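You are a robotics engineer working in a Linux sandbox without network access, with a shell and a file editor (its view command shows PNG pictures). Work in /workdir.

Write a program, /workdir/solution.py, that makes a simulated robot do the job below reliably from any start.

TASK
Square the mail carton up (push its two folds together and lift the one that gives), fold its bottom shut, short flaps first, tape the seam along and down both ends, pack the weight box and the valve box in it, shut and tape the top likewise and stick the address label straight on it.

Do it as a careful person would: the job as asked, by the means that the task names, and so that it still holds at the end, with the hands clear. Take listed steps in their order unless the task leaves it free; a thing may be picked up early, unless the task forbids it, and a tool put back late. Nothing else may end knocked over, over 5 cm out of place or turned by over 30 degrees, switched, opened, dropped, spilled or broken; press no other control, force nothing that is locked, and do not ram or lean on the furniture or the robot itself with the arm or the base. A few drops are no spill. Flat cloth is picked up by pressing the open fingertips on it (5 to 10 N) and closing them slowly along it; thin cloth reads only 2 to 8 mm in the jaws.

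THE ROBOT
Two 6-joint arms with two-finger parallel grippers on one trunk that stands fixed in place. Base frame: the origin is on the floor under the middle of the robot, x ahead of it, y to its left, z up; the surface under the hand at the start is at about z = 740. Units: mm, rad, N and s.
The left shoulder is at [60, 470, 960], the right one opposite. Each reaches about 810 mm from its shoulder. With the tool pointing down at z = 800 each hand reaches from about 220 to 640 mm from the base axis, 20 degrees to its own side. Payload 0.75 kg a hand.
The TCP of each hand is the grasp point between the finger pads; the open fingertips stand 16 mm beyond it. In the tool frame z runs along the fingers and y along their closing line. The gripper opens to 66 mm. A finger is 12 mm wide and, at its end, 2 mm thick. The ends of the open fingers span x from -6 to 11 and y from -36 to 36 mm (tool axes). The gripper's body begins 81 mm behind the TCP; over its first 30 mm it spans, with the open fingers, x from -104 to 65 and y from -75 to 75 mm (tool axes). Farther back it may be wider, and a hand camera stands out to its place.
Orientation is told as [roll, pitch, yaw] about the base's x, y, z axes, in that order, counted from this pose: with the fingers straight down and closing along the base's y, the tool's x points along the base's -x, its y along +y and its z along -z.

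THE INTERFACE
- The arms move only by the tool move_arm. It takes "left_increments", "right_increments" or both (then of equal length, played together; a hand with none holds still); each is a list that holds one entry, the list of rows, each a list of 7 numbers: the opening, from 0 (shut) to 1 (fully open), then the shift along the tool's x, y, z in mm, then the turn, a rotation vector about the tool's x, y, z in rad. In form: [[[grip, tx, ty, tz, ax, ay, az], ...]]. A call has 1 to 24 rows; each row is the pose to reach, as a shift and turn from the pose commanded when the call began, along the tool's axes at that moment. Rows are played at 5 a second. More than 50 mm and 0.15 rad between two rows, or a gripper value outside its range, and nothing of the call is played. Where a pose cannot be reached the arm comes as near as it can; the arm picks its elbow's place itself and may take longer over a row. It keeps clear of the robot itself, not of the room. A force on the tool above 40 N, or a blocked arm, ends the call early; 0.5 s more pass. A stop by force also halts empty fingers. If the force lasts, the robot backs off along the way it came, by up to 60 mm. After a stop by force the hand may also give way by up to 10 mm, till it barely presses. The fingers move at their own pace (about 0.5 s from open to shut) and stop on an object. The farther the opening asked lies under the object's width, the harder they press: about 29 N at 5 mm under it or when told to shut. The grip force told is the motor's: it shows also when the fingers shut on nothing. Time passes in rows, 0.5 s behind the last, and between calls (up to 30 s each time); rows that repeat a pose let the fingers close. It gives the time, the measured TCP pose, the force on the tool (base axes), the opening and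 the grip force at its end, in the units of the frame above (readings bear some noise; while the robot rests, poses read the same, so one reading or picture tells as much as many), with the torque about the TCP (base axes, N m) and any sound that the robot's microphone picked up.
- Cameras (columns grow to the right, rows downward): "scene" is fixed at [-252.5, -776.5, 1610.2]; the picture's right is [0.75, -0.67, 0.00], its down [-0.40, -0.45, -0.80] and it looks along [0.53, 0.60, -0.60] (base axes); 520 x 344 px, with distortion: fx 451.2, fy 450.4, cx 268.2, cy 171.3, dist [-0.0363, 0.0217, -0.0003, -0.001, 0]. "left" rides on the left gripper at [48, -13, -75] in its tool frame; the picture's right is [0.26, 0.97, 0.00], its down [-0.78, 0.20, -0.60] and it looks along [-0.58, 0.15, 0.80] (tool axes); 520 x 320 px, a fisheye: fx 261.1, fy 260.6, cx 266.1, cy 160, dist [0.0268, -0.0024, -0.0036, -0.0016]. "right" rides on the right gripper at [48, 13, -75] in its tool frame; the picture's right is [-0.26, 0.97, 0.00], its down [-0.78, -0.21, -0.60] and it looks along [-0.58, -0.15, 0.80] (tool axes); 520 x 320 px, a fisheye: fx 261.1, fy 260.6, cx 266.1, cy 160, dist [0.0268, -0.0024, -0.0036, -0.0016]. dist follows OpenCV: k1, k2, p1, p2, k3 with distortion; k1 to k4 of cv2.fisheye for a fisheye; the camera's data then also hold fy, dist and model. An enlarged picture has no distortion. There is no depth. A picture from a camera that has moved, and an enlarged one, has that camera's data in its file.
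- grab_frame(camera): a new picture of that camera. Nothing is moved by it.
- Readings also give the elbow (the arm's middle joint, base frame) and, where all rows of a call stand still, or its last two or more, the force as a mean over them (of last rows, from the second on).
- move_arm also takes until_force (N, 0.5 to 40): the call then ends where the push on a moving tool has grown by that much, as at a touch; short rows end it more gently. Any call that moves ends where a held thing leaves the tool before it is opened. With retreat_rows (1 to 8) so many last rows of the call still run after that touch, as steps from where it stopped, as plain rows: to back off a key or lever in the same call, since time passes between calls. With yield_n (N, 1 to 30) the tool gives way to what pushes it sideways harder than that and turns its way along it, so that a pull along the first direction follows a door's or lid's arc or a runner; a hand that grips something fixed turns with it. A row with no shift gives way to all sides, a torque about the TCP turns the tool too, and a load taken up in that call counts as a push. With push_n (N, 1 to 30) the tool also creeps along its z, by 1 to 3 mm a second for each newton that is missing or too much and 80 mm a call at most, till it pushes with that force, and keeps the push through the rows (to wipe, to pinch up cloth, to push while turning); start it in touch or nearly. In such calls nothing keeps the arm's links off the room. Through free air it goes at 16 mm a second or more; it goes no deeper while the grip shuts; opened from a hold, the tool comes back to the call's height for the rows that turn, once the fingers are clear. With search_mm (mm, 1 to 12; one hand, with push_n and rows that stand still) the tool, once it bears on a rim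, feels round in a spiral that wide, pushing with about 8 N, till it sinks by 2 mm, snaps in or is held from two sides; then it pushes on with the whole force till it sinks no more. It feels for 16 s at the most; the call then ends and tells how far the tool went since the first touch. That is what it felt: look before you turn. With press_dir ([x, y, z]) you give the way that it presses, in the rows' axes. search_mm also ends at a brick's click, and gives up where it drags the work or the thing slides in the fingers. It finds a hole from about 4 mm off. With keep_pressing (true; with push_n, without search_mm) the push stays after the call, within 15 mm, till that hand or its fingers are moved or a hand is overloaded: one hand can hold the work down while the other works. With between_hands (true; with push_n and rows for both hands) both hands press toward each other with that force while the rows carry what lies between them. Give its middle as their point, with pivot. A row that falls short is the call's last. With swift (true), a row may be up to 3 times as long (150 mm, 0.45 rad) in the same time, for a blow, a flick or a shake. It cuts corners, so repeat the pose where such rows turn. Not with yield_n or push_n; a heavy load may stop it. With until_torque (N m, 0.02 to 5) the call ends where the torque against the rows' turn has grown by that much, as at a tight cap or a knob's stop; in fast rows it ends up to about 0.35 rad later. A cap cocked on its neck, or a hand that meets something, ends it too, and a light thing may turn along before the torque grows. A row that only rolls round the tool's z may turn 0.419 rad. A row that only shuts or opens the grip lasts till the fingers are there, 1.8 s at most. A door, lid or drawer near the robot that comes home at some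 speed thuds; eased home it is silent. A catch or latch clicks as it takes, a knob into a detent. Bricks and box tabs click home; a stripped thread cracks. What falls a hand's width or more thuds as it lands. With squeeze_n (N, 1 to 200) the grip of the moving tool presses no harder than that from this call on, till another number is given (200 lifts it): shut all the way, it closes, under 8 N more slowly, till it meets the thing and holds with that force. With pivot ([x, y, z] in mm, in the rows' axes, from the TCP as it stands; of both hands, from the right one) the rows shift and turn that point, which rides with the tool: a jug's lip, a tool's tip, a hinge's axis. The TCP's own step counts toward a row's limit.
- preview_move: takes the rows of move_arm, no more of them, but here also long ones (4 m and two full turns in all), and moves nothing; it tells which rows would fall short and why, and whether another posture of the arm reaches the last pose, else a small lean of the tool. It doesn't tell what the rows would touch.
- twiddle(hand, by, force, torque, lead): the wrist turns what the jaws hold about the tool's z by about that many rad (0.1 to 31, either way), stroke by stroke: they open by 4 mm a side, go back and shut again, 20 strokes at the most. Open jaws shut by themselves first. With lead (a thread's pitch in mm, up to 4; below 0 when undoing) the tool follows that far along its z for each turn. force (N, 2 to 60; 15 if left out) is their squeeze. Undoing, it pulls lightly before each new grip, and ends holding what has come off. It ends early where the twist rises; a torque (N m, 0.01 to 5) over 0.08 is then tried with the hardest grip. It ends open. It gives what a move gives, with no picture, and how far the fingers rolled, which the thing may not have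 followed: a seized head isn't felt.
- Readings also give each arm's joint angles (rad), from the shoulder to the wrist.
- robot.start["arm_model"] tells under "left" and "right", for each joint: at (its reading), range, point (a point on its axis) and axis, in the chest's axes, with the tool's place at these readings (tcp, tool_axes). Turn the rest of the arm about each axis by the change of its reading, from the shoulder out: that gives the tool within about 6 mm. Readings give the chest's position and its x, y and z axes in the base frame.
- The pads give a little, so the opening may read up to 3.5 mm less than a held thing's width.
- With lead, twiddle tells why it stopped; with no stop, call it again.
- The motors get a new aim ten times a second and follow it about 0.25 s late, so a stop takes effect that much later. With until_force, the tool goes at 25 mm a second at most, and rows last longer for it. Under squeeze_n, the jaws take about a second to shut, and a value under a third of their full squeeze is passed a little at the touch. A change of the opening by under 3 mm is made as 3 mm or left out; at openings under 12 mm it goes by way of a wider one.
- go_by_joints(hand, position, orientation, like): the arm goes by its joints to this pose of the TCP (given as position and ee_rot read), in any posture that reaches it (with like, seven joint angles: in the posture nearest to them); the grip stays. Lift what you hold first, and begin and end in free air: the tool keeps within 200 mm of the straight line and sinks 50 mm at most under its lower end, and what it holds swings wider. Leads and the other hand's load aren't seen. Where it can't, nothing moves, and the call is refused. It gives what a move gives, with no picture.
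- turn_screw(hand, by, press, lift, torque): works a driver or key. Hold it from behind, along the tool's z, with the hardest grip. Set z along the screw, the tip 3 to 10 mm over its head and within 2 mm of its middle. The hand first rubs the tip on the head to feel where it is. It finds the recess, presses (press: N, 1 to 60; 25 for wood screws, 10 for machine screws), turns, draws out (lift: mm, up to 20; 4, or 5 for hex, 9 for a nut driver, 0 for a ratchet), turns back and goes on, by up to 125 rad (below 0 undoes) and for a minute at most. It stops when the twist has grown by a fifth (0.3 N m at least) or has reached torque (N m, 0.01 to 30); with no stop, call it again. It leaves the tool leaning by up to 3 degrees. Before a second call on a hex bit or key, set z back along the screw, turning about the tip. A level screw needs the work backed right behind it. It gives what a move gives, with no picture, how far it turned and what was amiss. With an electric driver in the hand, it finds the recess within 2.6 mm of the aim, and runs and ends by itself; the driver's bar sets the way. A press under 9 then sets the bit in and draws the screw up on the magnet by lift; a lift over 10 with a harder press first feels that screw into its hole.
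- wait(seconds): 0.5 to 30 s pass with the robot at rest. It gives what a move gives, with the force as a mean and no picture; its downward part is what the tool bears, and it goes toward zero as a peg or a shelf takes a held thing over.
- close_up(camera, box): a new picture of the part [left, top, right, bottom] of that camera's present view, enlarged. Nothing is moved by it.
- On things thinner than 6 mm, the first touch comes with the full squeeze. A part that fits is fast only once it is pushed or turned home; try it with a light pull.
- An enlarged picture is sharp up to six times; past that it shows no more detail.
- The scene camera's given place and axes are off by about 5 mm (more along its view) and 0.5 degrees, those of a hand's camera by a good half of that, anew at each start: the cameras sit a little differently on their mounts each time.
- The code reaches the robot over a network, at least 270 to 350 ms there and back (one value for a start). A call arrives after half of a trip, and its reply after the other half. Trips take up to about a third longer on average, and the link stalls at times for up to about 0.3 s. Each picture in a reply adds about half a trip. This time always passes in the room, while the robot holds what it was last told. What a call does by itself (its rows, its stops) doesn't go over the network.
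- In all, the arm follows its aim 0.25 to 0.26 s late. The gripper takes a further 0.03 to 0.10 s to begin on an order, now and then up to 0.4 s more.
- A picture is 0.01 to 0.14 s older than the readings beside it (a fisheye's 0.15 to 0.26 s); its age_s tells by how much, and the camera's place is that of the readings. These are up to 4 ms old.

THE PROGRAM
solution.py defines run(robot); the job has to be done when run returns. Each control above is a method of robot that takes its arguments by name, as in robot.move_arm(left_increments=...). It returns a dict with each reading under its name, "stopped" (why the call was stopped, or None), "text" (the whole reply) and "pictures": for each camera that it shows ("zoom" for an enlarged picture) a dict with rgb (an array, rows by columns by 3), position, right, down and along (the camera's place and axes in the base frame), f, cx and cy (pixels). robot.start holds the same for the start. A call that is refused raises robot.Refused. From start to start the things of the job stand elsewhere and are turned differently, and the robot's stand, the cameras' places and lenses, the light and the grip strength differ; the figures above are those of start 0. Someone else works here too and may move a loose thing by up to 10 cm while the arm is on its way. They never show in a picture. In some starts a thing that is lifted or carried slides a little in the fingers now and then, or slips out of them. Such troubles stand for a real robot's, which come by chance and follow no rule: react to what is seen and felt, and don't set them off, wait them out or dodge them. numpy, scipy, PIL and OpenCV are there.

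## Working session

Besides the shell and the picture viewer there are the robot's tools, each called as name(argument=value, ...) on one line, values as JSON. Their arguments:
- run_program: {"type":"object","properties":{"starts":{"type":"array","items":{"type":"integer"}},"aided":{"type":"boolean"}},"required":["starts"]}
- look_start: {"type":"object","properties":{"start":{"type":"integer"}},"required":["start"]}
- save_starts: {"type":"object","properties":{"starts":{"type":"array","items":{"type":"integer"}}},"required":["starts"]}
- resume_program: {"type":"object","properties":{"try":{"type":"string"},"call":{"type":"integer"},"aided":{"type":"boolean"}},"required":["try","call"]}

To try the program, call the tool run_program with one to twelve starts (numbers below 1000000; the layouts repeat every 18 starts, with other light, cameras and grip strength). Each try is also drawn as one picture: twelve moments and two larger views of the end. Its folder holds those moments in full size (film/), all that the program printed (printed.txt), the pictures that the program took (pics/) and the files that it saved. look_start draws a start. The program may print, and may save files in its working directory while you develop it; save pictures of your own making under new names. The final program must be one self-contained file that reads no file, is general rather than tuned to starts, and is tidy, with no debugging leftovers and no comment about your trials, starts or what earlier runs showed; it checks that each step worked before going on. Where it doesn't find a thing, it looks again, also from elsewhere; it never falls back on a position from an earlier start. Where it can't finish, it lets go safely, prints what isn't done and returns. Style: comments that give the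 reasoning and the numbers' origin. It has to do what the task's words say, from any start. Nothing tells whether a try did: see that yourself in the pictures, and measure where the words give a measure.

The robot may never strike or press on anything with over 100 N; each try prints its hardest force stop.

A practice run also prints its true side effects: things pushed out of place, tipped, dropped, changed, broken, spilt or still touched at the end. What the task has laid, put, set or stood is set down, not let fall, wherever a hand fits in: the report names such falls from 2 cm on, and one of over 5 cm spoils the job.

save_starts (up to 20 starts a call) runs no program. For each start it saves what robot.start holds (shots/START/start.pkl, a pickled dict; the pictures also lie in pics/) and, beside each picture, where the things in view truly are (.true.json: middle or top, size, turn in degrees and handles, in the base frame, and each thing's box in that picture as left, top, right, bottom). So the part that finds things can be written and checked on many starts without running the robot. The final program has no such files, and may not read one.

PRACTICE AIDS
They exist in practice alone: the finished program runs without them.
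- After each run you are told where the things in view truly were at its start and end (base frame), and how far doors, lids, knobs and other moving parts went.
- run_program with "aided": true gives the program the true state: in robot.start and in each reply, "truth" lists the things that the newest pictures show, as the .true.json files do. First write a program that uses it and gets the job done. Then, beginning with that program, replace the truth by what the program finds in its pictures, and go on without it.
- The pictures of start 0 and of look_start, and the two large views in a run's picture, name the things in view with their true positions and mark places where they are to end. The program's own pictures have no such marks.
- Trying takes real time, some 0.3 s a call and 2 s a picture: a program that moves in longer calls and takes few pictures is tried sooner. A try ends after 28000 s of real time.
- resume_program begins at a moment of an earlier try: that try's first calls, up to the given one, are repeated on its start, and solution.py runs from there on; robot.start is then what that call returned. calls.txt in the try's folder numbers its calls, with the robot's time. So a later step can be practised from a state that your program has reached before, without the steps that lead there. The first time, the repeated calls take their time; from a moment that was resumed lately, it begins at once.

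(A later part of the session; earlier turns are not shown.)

run_program(starts=[40,44,57,58,59,60,63,67], aided=true)

```text
start 40: the program ran to its end; ended at 1156 s after 521 calls; force stops 4, the hardest at 40 N; side effects: none; picture: runs/087_start40/film.png
truly, at the start (base frame, mm): mail carton middle [490.0, -65.0, 742.0], turned -90.0 degrees; weight box middle [406.0, 116.0, 758.0], turned 19.0 degrees; mail carton inside top [445.0, -65.0, 828.0], turned -90.0 degrees; valve box middle [373.0, 236.0, 760.0], turned -99.0 degrees; address label middle [615.0, 180.0, 815.0], turned -90.0 degrees; mail carton back bottom flap middle [396.0, -235.0, 752.0], turned to 0.0 degrees (shut 90.0, open 0.0); mail carton front bottom flap middle [396.0, -65.0, 742.0], turned to 0.0 degrees (shut 90.0, open 0.0); mail carton left bottom flap middle [400.0, -30.0, 749.0], turned to 0.0 degrees (shut 90.0, open 0.0); mail carton back wall middle [490.0, -235.0, 752.0], turned to 178.0 degrees (shut 90.0, open 0.0); mail carton left wall middle [490.0, -30.0, 749.0], turned to 2.0 degrees (shut 90.0, open 0.0); mail carton back top flap middle [584.0, -235.0, 752.0], turned to 0.0 degrees (shut 90.0, open 0.0); mail carton front top flap middle [584.0, -65.0, 742.0], turned to 0.0 degrees (shut 90.0, open 0.0); mail carton left top flap middle [580.0, -30.0, 749.0], turned to 0.0 degrees (shut 90.0, open 0.0); label feeder middle [641.0, 180.0, 777.0], turned -90.0 degrees
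truly, at the end (base frame, mm): mail carton middle [495.0, -158.0, 792.0], turned -65.0 degrees; weight box middle [340.0, 64.0, 758.0], turned 56.0 degrees; valve box middle [364.0, 491.0, 760.0], turned 180.0 degrees; address label middle [615.0, 180.0, 815.0], turned -90.0 degrees; red tape gun middle [480.0, -586.0, 769.0], turned 9.0 degrees; mail carton right top flap middle [467.0, -306.0, 882.0], turned to 0.0 degrees (shut 90.0, open 0.0); mail carton back top flap middle [322.0, -240.0, 882.0], turned to -24.2 degrees (shut 90.0, open 0.0); mail carton right wall middle [467.0, -306.0, 792.0], turned to 89.1 degrees (shut 90.0, open 0.0); mail carton back wall middle [338.0, -232.0, 792.0], turned to 90.9 degrees (shut 90.0, open 0.0); mail carton right bottom flap middle [448.0, -267.0, 747.0], turned to 91.3 degrees (shut 90.0, open 0.0)
truly, parts that move: mail carton back bottom flap turns from 90 (shut) to 0 (open) degrees: 0 at the start, 0 to 90.4 on the way, 90.3 at the end; mail carton front bottom flap turns from 90 (shut) to 0 (open) degrees: 0 at the start, 0 to 90.4 on the way, 90.3 at the end; mail carton left bottom flap turns from 90 (shut) to 0 (open) degrees: 0 at the start, 0 to 147.6 on the way, 90.7 at the end; mail carton back wall turns from 90 (shut) to 0 (open) degrees: 178 at the start, 47 to 178 on the way, 90.9 at the end; mail carton left wall turns from 90 (shut) to 0 (open) degrees: 2 at the start, 2 to 133 on the way, 89.1 at the end; mail carton back top flap turns from 90 (shut) to 0 (open) degrees: 0 at the start, -46 to 0.5 on the way, -24.2 at the end; mail carton front top flap turns from 90 (shut) to 0 (open) degrees: 0 at the start, -43.3 to 1.6 on the way, -22.5 at the end; mail carton left top flap turns from 90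 (shut) to 0 (open) degrees: 0 at the start, 0 to 0 on the way, -0 at the end
Trouble: an arm was stopped on its way.
Trouble: an arm was stopped on its way.
Trouble: an arm was stopped on its way.
Trouble: an arm was stopped on its way.
Trouble: an arm was stopped on its way.

start 44: the program ran to its end; ended at 1431 s after 596 calls; force stops 0; side effects: none; picture: runs/087_start44/film.png
truly, at the start (base frame, mm): mail carton middle [442.0, -198.0, 742.0], turned -65.0 degrees; weight box middle [445.0, 63.0, 758.0], turned -62.0 degrees; mail carton inside top [402.0, -217.0, 828.0], turned -65.0 degrees; valve box middle [324.0, 25.0, 760.0], turned -70.0 degrees; address label middle [585.0, 51.0, 815.0], turned -75.0 degrees; mail carton left bottom flap middle [346.0, -204.0, 749.0], turned to 0.0 degrees (shut 90.0, open 0.0); mail carton front bottom flap middle [357.0, -238.0, 742.0], turned to 0.0 degrees (shut 90.0, open 0.0); mail carton left wall middle [427.0, -166.0, 749.0], turned to 2.0 degrees (shut 90.0, open 0.0); mail carton back bottom flap middle [429.0, -392.0, 752.0], turned to 0.0 degrees (shut 90.0, open 0.0); mail carton left top flap middle [509.0, -128.0, 749.0], turned to 0.0 degrees (shut 90.0, open 0.0); mail carton front top flap middle [527.0, -159.0, 742.0], turned to 0.0 degrees (shut 90.0, open 0.0); mail carton back wall middle [514.0, -352.0, 752.0], turned to 178.0 degrees (shut 90.0, open 0.0); mail carton back top flap middle [599.0, -313.0, 752.0], turned to 0.0 degrees (shut 90.0, open 0.0); label feeder middle [610.0, 58.0, 777.0], turned -75.0 degrees
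truly, at the end (base frame, mm): mail carton middle [496.0, -153.0, 792.0], turned -62.0 degrees; address label middle [380.0, -217.0, 845.0], turned -152.0 degrees; red tape gun middle [459.0, -613.0, 769.0], turned -8.0 degrees; mail carton right top flap middle [457.0, -265.0, 837.0], turned to 92.5 degrees (shut 90.0, open 0.0); mail carton right wall middle [478.0, -303.0, 792.0], turned to 89.2 degrees (shut 90.0, open 0.0); mail carton back top flap middle [382.0, -217.0, 843.0], turned to 90.3 degrees (shut 90.0, open 0.0); mail carton back wall middle [344.0, -237.0, 792.0], turned to 90.8 degrees (shut 90.0, open 0.0)
truly, parts that move: mail carton left bottom flap turns from 90 (shut) to 0 (open) degrees: 0 at the start, 0 to 147.1 on the way, 89.7 at the end; mail carton front bottom flap turns from 90 (shut) to 0 (open) degrees: 0 at the start, 0 to 90.5 on the way, 90 at the end; mail carton left wall turns from 90 (shut) to 0 (open) degrees: 2 at the start, 2 to 133.6 on the way, 89.2 at the end; mail carton back bottom flap turns from 90 (shut) to 0 (open) degrees: 0 at the start, 0 to 90.5 on the way, 90 at the end; mail carton left top flap turns from 90 (shut) to 0 (open) degrees: 0 at the start, 0 to 146.9 on the way, 90.8 at the end; mail carton front top flap turns from 90 (shut) to 0 (open) degrees: 0 at the start, -44 to 90.4 on the way, 90.3 at the end; mail carton back wall turns from 90 (shut) to 0 (open) degrees: 178 at the start, 46.4 to 178 on the way, 90.8 at the end; mail carton back top flap turns from 90 (shut) to 0 (open) degrees: 0 at the start, -43.8 to 90.4 on the way, 90.3 at the end

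start 57: the program ran to its end; ended at 1479 s after 628 calls; force stops 0; side effects: none; picture: runs/087_start57/film.png
truly, at the start (base frame, mm): mail carton middle [390.0, -115.0, 742.0], turned -90.0 degrees; weight box middle [420.0, 183.0, 758.0], turned -107.0 degrees; mail carton inside top [345.0, -115.0, 828.0], turned -90.0 degrees; valve box middle [277.0, 147.0, 760.0], turned 64.0 degrees; address label middle [515.0, 130.0, 815.0], turned -90.0 degrees; mail carton back wall middle [390.0, -285.0, 752.0], turned to 178.0 degrees (shut 90.0, open 0.0); mail carton back bottom flap middle [296.0, -285.0, 752.0], turned to 0.0 degrees (shut 90.0, open 0.0); mail carton left wall middle [390.0, -80.0, 749.0], turned to 2.0 degrees (shut 90.0, open 0.0); mail carton front bottom flap middle [296.0, -115.0, 742.0], turned to 0.0 degrees (shut 90.0, open 0.0); mail carton back top flap middle [484.0, -285.0, 752.0], turned to 0.0 degrees (shut 90.0, open 0.0); mail carton left bottom flap middle [300.0, -80.0, 749.0], turned to 0.0 degrees (shut 90.0, open 0.0); mail carton front top flap middle [484.0, -115.0, 742.0], turned to 0.0 degrees (shut 90.0, open 0.0); mail carton left top flap middle [480.0, -80.0, 749.0], turned to 0.0 degrees (shut 90.0, open 0.0); label feeder middle [541.0, 130.0, 777.0], turned -90.0 degrees; red tape gun middle [364.0, -556.0, 769.0], turned 10.0 degrees; leaflet middle [779.0, -200.0, 873.0], turned -90.0 degrees
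truly, at the end (base frame, mm): mail carton middle [496.0, -161.0, 792.0], turned -62.0 degrees; address label middle [381.0, -222.0, 845.0], turned -153.0 degrees; red tape gun middle [369.0, -555.0, 769.0], turned 10.0 degrees; mail carton right top flap middle [456.0, -272.0, 837.0], turned to 93.1 degrees (shut 90.0, open 0.0); mail carton right wall middle [477.0, -310.0, 792.0], turned to 89.2 degrees (shut 90.0, open 0.0); mail carton back top flap middle [382.0, -224.0, 843.0], turned to 90.3 degrees (shut 90.0, open 0.0); mail carton back wall middle [344.0, -244.0, 792.0], turned to 90.8 degrees (shut 90.0, open 0.0); mail carton front top flap middle [458.0, -181.0, 843.0], turned to 90.3 degrees (shut 90.0, open 0.0)
truly, parts that move: mail carton back wall turns from 90 (shut) to 0 (open) degrees: 178 at the start, 45.2 to 178 on the way, 90.8 at the end; mail carton back bottom flap turns from 90 (shut) to 0 (open) degrees: 0 at the start, -1.4 to 90.5 on the way, 90 at the end; mail carton left wall turns from 90 (shut) to 0 (open) degrees: 2 at the start, 2 to 134.8 on the way, 89.2 at the end; mail carton front bottom flap turns from 90 (shut) to 0 (open) degrees: 0 at the start, -1.4 to 90.5 on the way, 90 at the end; mail carton back top flap turns from 90 (shut) to 0 (open) degrees: 0 at the start, -44.1 to 90.4 on the way, 90.3 at the end; mail carton left bottom flap turns from 90 (shut) to 0 (open) degrees: 0 at the start, 0 to 147.5 on the way, 89.7 at the end; mail carton front top flap turns from 90 (shut) to 0 (open) degrees: 0 at the start, -41.5 to 90.4 on the way, 90.3 at the end; mail carton left top flap turns from 90 (shut) to 0 (open) degrees: 0 at the start, 0 to 147.5 on the way, 91.1 at the end

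start 58: the program ran to its end; ended at 1529 s after 662 calls; force stops 0; side effects: none; picture: runs/087_start58/film.png
truly, at the start (base frame, mm): mail carton middle [490.0, -65.0, 742.0], turned -90.0 degrees; weight box middle [406.0, 116.0, 758.0], turned 19.0 degrees; mail carton inside top [445.0, -65.0, 828.0], turned -90.0 degrees; valve box middle [373.0, 236.0, 760.0], turned -99.0 degrees; address label middle [615.0, 180.0, 815.0], turned -90.0 degrees; mail carton front bottom flap middle [396.0, -65.0, 742.0], turned to 0.0 degrees (shut 90.0, open 0.0); mail carton left bottom flap middle [400.0, -30.0, 749.0], turned to 0.0 degrees (shut 90.0, open 0.0); mail carton back bottom flap middle [396.0, -235.0, 752.0], turned to 0.0 degrees (shut 90.0, open 0.0); mail carton left wall middle [490.0, -30.0, 749.0], turned to 2.0 degrees (shut 90.0, open 0.0); mail carton right bottom flap middle [400.0, -270.0, 745.0], turned to -0.0 degrees (shut 90.0, open 0.0); mail carton back wall middle [490.0, -235.0, 752.0], turned to 178.0 degrees (shut 90.0, open 0.0); mail carton right wall middle [490.0, -270.0, 745.0], turned to 2.0 degrees (shut 90.0, open 0.0); mail carton left top flap middle [580.0, -30.0, 749.0], turned to 0.0 degrees (shut 90.0, open 0.0); mail carton front top flap middle [584.0, -65.0, 742.0], turned to 0.0 degrees (shut 90.0, open 0.0); mail carton back top flap middle [584.0, -235.0, 752.0], turned to 0.0 degrees (shut 90.0, open 0.0); label feeder middle [641.0, 180.0, 777.0], turned -90.0 degrees
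truly, at the end (base frame, mm): mail carton middle [493.0, -158.0, 792.0], turned -62.0 degrees; address label middle [376.0, -222.0, 845.0], turned -152.0 degrees; red tape gun middle [472.0, -507.0, 769.0], turned 9.0 degrees; mail carton right top flap middle [453.0, -271.0, 837.0], turned to 93.0 degrees (shut 90.0, open 0.0); mail carton right wall middle [475.0, -309.0, 792.0], turned to 88.1 degrees (shut 90.0, open 0.0); mail carton back top flap middle [380.0, -224.0, 843.0], turned to 90.3 degrees (shut 90.0, open 0.0); mail carton back wall middle [342.0, -244.0, 792.0], turned to 91.9 degrees (shut 90.0, open 0.0)
truly, parts that move: mail carton front bottom flap turns from 90 (shut) to 0 (open) degrees: 0 at the start, 0 to 90.4 on the way, 90 at the end; mail carton left bottom flap turns from 90 (shut) to 0 (open) degrees: 0 at the start, 0 to 147.3 on the way, 89.7 at the end; mail carton back bottom flap turns from 90 (shut) to 0 (open) degrees: 0 at the start, 0 to 90.4 on the way, 90 at the end; mail carton left wall turns from 90 (shut) to 0 (open) degrees: 2 at the start, 2 to 133.3 on the way, 88.1 at the end; mail carton right bottom flap turns from 90 (shut) to 0 (open) degrees: -0 at the start, -0 to 153.5 on the way, 89.9 at the end; mail carton back wall turns from 90 (shut) to 0 (open) degrees: 178 at the start, 46.7 to 178 on the way, 91.9 at the end; mail carton right wall turns from 90 (shut) to 0 (open) degrees: 2 at the start, 2 to 133.3 on the way, 88.1 at the end; mail carton left top flap turns from 90 (shut) to 0 (open) degrees: 0 at the start, 0 to 146.9 on the way, 90.1 at the end
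Trouble: the weight box has moved.

start 59: the program ran to its end; ended at 1374 s after 588 calls; force stops 0; side effects: none; picture: runs/087_start59/film.png
truly, at the start (base frame, mm): mail carton middle [380.0, -94.0, 742.0], turned -75.0 degrees; weight box middle [400.0, 222.0, 758.0], turned -134.0 degrees; mail carton inside top [337.0, -105.0, 828.0], turned -75.0 degrees; valve box middle [362.0, 101.0, 760.0], turned 174.0 degrees; address label middle [637.0, 123.0, 815.0], turned -117.0 degrees; mail carton left wall middle [371.0, -60.0, 749.0], turned to 2.0 degrees (shut 90.0, open 0.0); mail carton left bottom flap middle [284.0, -83.0, 749.0], turned to 0.0 degrees (shut 90.0, open 0.0); mail carton front bottom flap middle [289.0, -118.0, 742.0], turned to 0.0 degrees (shut 90.0, open 0.0); mail carton left top flap middle [458.0, -37.0, 749.0], turned to 0.0 degrees (shut 90.0, open 0.0); mail carton front top flap middle [471.0, -69.0, 742.0], turned to 0.0 degrees (shut 90.0, open 0.0); mail carton back wall middle [424.0, -258.0, 752.0], turned to 178.0 degrees (shut 90.0, open 0.0); mail carton back bottom flap middle [333.0, -282.0, 752.0], turned to 0.0 degrees (shut 90.0, open 0.0); mail carton back top flap middle [515.0, -234.0, 752.0], turned to 0.0 degrees (shut 90.0, open 0.0); label feeder middle [660.0, 111.0, 777.0], turned -117.0 degrees; leaflet middle [704.0, -237.0, 873.0], turned -89.0 degrees
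truly, at the end (base frame, mm): mail carton middle [498.0, -160.0, 792.0], turned -62.0 degrees; address label middle [383.0, -218.0, 845.0], turned -154.0 degrees; red tape gun middle [536.0, -580.0, 769.0], turned 10.0 degrees; mail carton right top flap middle [458.0, -270.0, 837.0], turned to 93.1 degrees (shut 90.0, open 0.0); mail carton right wall middle [478.0, -308.0, 792.0], turned to 89.8 degrees (shut 90.0, open 0.0); mail carton back top flap middle [382.0, -221.0, 843.0], turned to 90.4 degrees (shut 90.0, open 0.0); mail carton back wall middle [344.0, -241.0, 792.0], turned to 90.2 degrees (shut 90.0, open 0.0)
truly, parts that move: mail carton left wall turns from 90 (shut) to 0 (open) degrees: 2 at the start, 2 to 133.3 on the way, 89.8 at the end; mail carton left bottom flap turns from 90 (shut) to 0 (open) degrees: 0 at the start, 0 to 147 on the way, 89.7 at the end; mail carton front bottom flap turns from 90 (shut) to 0 (open) degrees: 0 at the start, -0.9 to 90.5 on the way, 90 at the end; mail carton left top flap turns from 90 (shut) to 0 (open) degrees: 0 at the start, 0 to 147.3 on the way, 92.5 at the end; mail carton front top flap turns from 90 (shut) to 0 (open) degrees: 0 at the start, -42.1 to 90.5 on the way, 90.4 at the end; mail carton back wall turns from 90 (shut) to 0 (open) degrees: 178 at the start, 46.7 to 178 on the way, 90.2 at the end; mail carton back bottom flap turns from 90 (shut) to 0 (open) degrees: 0 at the start, -0.7 to 90.5 on the way, 90 at the end; mail carton back top flap turns from 90 (shut) to 0 (open) degrees: 0 at the start, -43.3 to 90.5 on the way, 90.4 at the end

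start 60: the program ran to its end; ended at 1414 s after 607 calls; force stops 0; side effects: none; picture: runs/087_start60/film.png
truly, at the start (base frame, mm): mail carton middle [390.0, -215.0, 742.0], turned -90.0 degrees; weight box middle [355.0, 58.0, 758.0], turned 87.0 degrees; mail carton inside top [345.0, -215.0, 828.0], turned -90.0 degrees; valve box middle [280.0, 20.0, 760.0], turned -86.0 degrees; address label middle [515.0, 30.0, 815.0], turned -90.0 degrees; mail carton back wall middle [390.0, -385.0, 752.0], turned to 178.0 degrees (shut 90.0, open 0.0); mail carton back top flap middle [484.0, -385.0, 752.0], turned to 0.0 degrees (shut 90.0, open 0.0); mail carton back bottom flap middle [296.0, -385.0, 752.0], turned to 0.0 degrees (shut 90.0, open 0.0); mail carton left wall middle [390.0, -180.0, 749.0], turned to 2.0 degrees (shut 90.0, open 0.0); mail carton front top flap middle [484.0, -215.0, 742.0], turned to 0.0 degrees (shut 90.0, open 0.0); mail carton front bottom flap middle [296.0, -215.0, 742.0], turned to 0.0 degrees (shut 90.0, open 0.0); mail carton left top flap middle [480.0, -180.0, 749.0], turned to 0.0 degrees (shut 90.0, open 0.0); label feeder middle [541.0, 30.0, 777.0], turned -90.0 degrees; mail carton left bottom flap middle [300.0, -180.0, 749.0], turned to 0.0 degrees (shut 90.0, open 0.0); red tape gun middle [364.0, -656.0, 769.0], turned 10.0 degrees; leaflet middle [779.0, -300.0, 873.0], turned -90.0 degrees
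truly, at the end (base frame, mm): mail carton middle [496.0, -156.0, 792.0], turned -62.0 degrees; address label middle [457.0, -171.0, 845.0], turned -152.0 degrees; red tape gun middle [378.0, -655.0, 769.0], turned 9.0 degrees; mail carton right top flap middle [456.0, -267.0, 837.0], turned to 92.7 degrees (shut 90.0, open 0.0); mail carton right wall middle [477.0, -305.0, 792.0], turned to 89.2 degrees (shut 90.0, open 0.0); mail carton back top flap middle [382.0, -219.0, 843.0], turned to 90.3 degrees (shut 90.0, open 0.0); mail carton back wall middle [343.0, -239.0, 792.0], turned to 90.8 degrees (shut 90.0, open 0.0)
truly, parts that move: mail carton back wall turns from 90 (shut) to 0 (open) degrees: 178 at the start, 45 to 178 on the way, 90.8 at the end; mail carton back top flap turns from 90 (shut) to 0 (open) degrees: 0 at the start, -42.6 to 90.4 on the way, 90.3 at the end; mail carton back bottom flap turns from 90 (shut) to 0 (open) degrees: 0 at the start, 0 to 90.4 on the way, 90 at the end; mail carton left wall turns from 90 (shut) to 0 (open) degrees: 2 at the start, 2 to 135 on the way, 89.2 at the end; mail carton front top flap turns from 90 (shut) to 0 (open) degrees: 0 at the start, -40.5 to 90.4 on the way, 90.3 at the end; mail carton front bottom flap turns from 90 (shut) to 0 (open) degrees: 0 at the start, 0 to 90.5 on the way, 90 at the end; mail carton left top flap turns from 90 (shut) to 0 (open) degrees: 0 at the start, 0 to 147.1 on the way, 91.4 at the end; mail carton left bottom flap turns from 90 (shut) to 0 (open) degrees: 0 at the start, 0 to 147.4 on the way, 89.7 at the end

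start 63: the program ran to its end; ended at 1769 s after 751 calls; force stops 0; side effects: none; picture: runs/087_start63/film.png
truly, at the start (base frame, mm): mail carton middle [372.0, -240.0, 742.0], turned -91.0 degrees; weight box middle [263.0, 119.0, 758.0], turned -79.0 degrees; mail carton inside top [327.0, -240.0, 828.0], turned -91.0 degrees; valve box middle [293.0, -25.0, 760.0], turned 91.0 degrees; address label middle [487.0, 9.0, 815.0], turned -58.0 degrees; label feeder middle [509.0, 23.0, 777.0], turned -58.0 degrees; mail carton back wall middle [370.0, -410.0, 752.0], turned to 178.0 degrees (shut 90.0, open 0.0); mail carton back bottom flap middle [276.0, -409.0, 752.0], turned to 0.0 degrees (shut 90.0, open 0.0); mail carton left wall middle [372.0, -205.0, 749.0], turned to 2.0 degrees (shut 90.0, open 0.0); mail carton back top flap middle [464.0, -411.0, 752.0], turned to 0.0 degrees (shut 90.0, open 0.0); mail carton left bottom flap middle [282.0, -204.0, 749.0], turned to 0.0 degrees (shut 90.0, open 0.0); mail carton front bottom flap middle [278.0, -239.0, 742.0], turned to 0.0 degrees (shut 90.0, open 0.0); mail carton left top flap middle [462.0, -206.0, 749.0], turned to 0.0 degrees (shut 90.0, open 0.0); mail carton front top flap middle [466.0, -241.0, 742.0], turned to 0.0 degrees (shut 90.0, open 0.0); leaflet middle [726.0, -311.0, 873.0], turned -107.0 degrees
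truly, at the end (base frame, mm): mail carton middle [471.0, -176.0, 792.0], turned -65.0 degrees; address label middle [353.0, -229.0, 845.0], turned -154.0 degrees; red tape gun middle [470.0, -683.0, 769.0], turned 18.0 degrees; mail carton right top flap middle [426.0, -283.0, 836.0], turned to 93.6 degrees (shut 90.0, open 0.0); mail carton right wall middle [444.0, -323.0, 792.0], turned to 90.3 degrees (shut 90.0, open 0.0); mail carton back top flap middle [353.0, -230.0, 843.0], turned to 90.4 degrees (shut 90.0, open 0.0); mail carton back wall middle [314.0, -249.0, 792.0], turned to 89.7 degrees (shut 90.0, open 0.0); mail carton front top flap middle [432.0, -194.0, 843.0], turned to 90.4 degrees (shut 90.0, open 0.0)
truly, parts that move: mail carton back wall turns from 90 (shut) to 0 (open) degrees: 178 at the start, 45 to 178 on the way, 89.7 at the end; mail carton back bottom flap turns from 90 (shut) to 0 (open) degrees: 0 at the start, 0 to 90.5 on the way, 90 at the end; mail carton left wall turns from 90 (shut) to 0 (open) degrees: 2 at the start, 2 to 135 on the way, 90.3 at the end; mail carton back top flap turns from 90 (shut) to 0 (open) degrees: 0 at the start, -44 to 90.6 on the way, 90.4 at the end; mail carton left bottom flap turns from 90 (shut) to 0 (open) degrees: 0 at the start, 0 to 147.3 on the way, 89.7 at the end; mail carton front bottom flap turns from 90 (shut) to 0 (open) degrees: 0 at the start, 0 to 90.5 on the way, 90 at the end; mail carton left top flap turns from 90 (shut) to 0 (open) degrees: 0 at the start, 0 to 147 on the way, 92.4 at the end; mail carton front top flap turns from 90 (shut) to 0 (open) degrees: 0 at the start, -42.3 to 90.5 on the way, 90.4 at the end
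Trouble: the carton did not slide along.
Trouble: the weight box has moved.
Trouble: the tape did not take all along.

start 67: the program ran to its end; ended at 1636 s after 698 calls; force stops 0; side effects: none; picture: runs/087_start67/film.png
truly, at the start (base frame, mm): mail carton middle [414.0, 18.0, 742.0], turned -109.0 degrees; weight box middle [336.0, 238.0, 758.0], turned -97.0 degrees; mail carton inside top [372.0, 32.0, 828.0], turned -109.0 degrees; valve box middle [222.0, 144.0, 760.0], turned -97.0 degrees; address label middle [439.0, 237.0, 815.0], turned -67.0 degrees; mail carton back wall middle [360.0, -143.0, 752.0], turned to 178.0 degrees (shut 90.0, open 0.0); label feeder middle [463.0, 247.0, 777.0], turned -67.0 degrees; mail carton back bottom flap middle [271.0, -113.0, 752.0], turned to 0.0 degrees (shut 90.0, open 0.0); mail carton right wall middle [349.0, -176.0, 745.0], turned to 2.0 degrees (shut 90.0, open 0.0); mail carton front bottom flap middle [325.0, 48.0, 742.0], turned to 0.0 degrees (shut 90.0, open 0.0); mail carton right bottom flap middle [264.0, -148.0, 745.0], turned to -0.0 degrees (shut 90.0, open 0.0); mail carton left wall middle [425.0, 52.0, 749.0], turned to 2.0 degrees (shut 90.0, open 0.0); mail carton back top flap middle [449.0, -173.0, 752.0], turned to 0.0 degrees (shut 90.0, open 0.0); mail carton left bottom flap middle [340.0, 80.0, 749.0], turned to 0.0 degrees (shut 90.0, open 0.0); mail carton right top flap middle [434.0, -205.0, 745.0], turned to -0.0 degrees (shut 90.0, open 0.0); mail carton front top flap middle [503.0, -11.0, 742.0], turned to 0.0 degrees (shut 90.0, open 0.0)
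truly, at the end (base frame, mm): mail carton middle [459.0, -150.0, 792.0], turned -74.0 degrees; address label middle [412.0, -162.0, 845.0], turned -164.0 degrees; red tape gun middle [337.0, -406.0, 769.0], turned 17.0 degrees; label feeder middle [463.0, 247.0, 777.0], turned -68.0 degrees; mail carton right wall middle [408.0, -291.0, 792.0], turned to 89.6 degrees (shut 90.0, open 0.0); mail carton right top flap middle [397.0, -249.0, 837.0], turned to 93.2 degrees (shut 90.0, open 0.0); mail carton back top flap middle [333.0, -186.0, 843.0], turned to 90.4 degrees (shut 90.0, open 0.0); mail carton back wall middle [292.0, -198.0, 792.0], turned to 90.4 degrees (shut 90.0, open 0.0)
truly, parts that move: mail carton back wall turns from 90 (shut) to 0 (open) degrees: 178 at the start, 45.1 to 178 on the way, 90.4 at the end; mail carton back bottom flap turns from 90 (shut) to 0 (open) degrees: 0 at the start, 0 to 90.5 on the way, 90 at the end; mail carton right wall turns from 90 (shut) to 0 (open) degrees: 2 at the start, 2 to 134.9 on the way, 89.6 at the end; mail carton front bottom flap turns from 90 (shut) to 0 (open) degrees: 0 at the start, 0 to 90.6 on the way, 90 at the end; mail carton right bottom flap turns from 90 (shut) to 0 (open) degrees: -0 at the start, -0.1 to 152.9 on the way, 89.7 at the end; mail carton left wall turns from 90 (shut) to 0 (open) degrees: 2 at the start, 2 to 134.9 on the way, 89.6 at the end; mail carton back top flap turns from 90 (shut) to 0 (open) degrees: 0 at the start, -42 to 90.5 on the way, 90.4 at the end; mail carton left bottom flap turns from 90 (shut) to 0 (open) degrees: 0 at the start, 0 to 147.1 on the way, 89.7 at the end
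Trouble: the valve box has moved.
```

```bash
cd /workdir; ls runs | tail -20; grep -n -B1 "@ TROUBLE" runs/087_start40/log.txt | cut -c1-260
```

```text
085_start51
085_start53
085_start54
086_start40
086_start44
086_start47
086_start50
086_start53
086_start54
086_start55
086_start56
086_start57
087_start40
087_start44
087_start57
087_start58
087_start59
087_start60
087_start63
087_start67
451-396 912 put_inside:159/follow:32 r[340 48 778] e[0 0 0] F[-8 -15 -4] g54.4 STOPPED stopped in row 7 (right hand): the force on the tool passed its limit at 40 N (the reading
452:@ TROUBLE an arm was stopped on its way ['pack:136', 'put_inside:159', 'follow:32', 'move:-1272', 'play:-1310', 'go_on:-1304'] 
--
485-424 966 put_inside:159/follow:32 r[337 45 775] e[0 0 0] F[-6 -12 -3] g54.4 STOPPED stopped in row 7 (right hand): the force on the tool passed its limit at 40 N (the reading
486:@ TROUBLE an arm was stopped on its way ['pack:136', 'put_inside:159', 'follow:32', 'move:-1272', 'play:-1310', 'go_on:-1304'] 
--
523-456 1027 put_inside:159/follow:32 r[333 47 774] e[0 0 0] F[-1 0 -4] g54.4 STOPPED stopped in row 6 (right hand): the arm was blocked; the commanded pose is now the measured
524:@ TROUBLE an arm was stopped on its way ['pack:136', 'put_inside:159', 'follow:32', 'move:-1272', 'play:-1310', 'go_on:-1304'] 
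--
557-484 1082 put_inside:159/follow:32 r[333 41 778] e[0 0 0] F[-5 -12 -3] g54.4 STOPPED stopped in row 7 (right hand): the force on the tool passed its limit at 40 N (the reading
558:@ TROUBLE an arm was stopped on its way ['pack:136', 'put_inside:159', 'follow:32', 'move:-1272', 'play:-1310', 'go_on:-1304'] 
--
594-515 1140 put_inside:159/follow:32 r[333 47 780] e[0 0 0] F[-7 -12 -3] g54.4 STOPPED stopped in row 7 (right hand): the force on the tool passed its limit at 40 N (the reading
595:@ TROUBLE an arm was stopped on its way ['pack:136', 'put_inside:159', 'follow:32', 'move:-1272', 'play:-1310', 'go_on:-1304'] 
```

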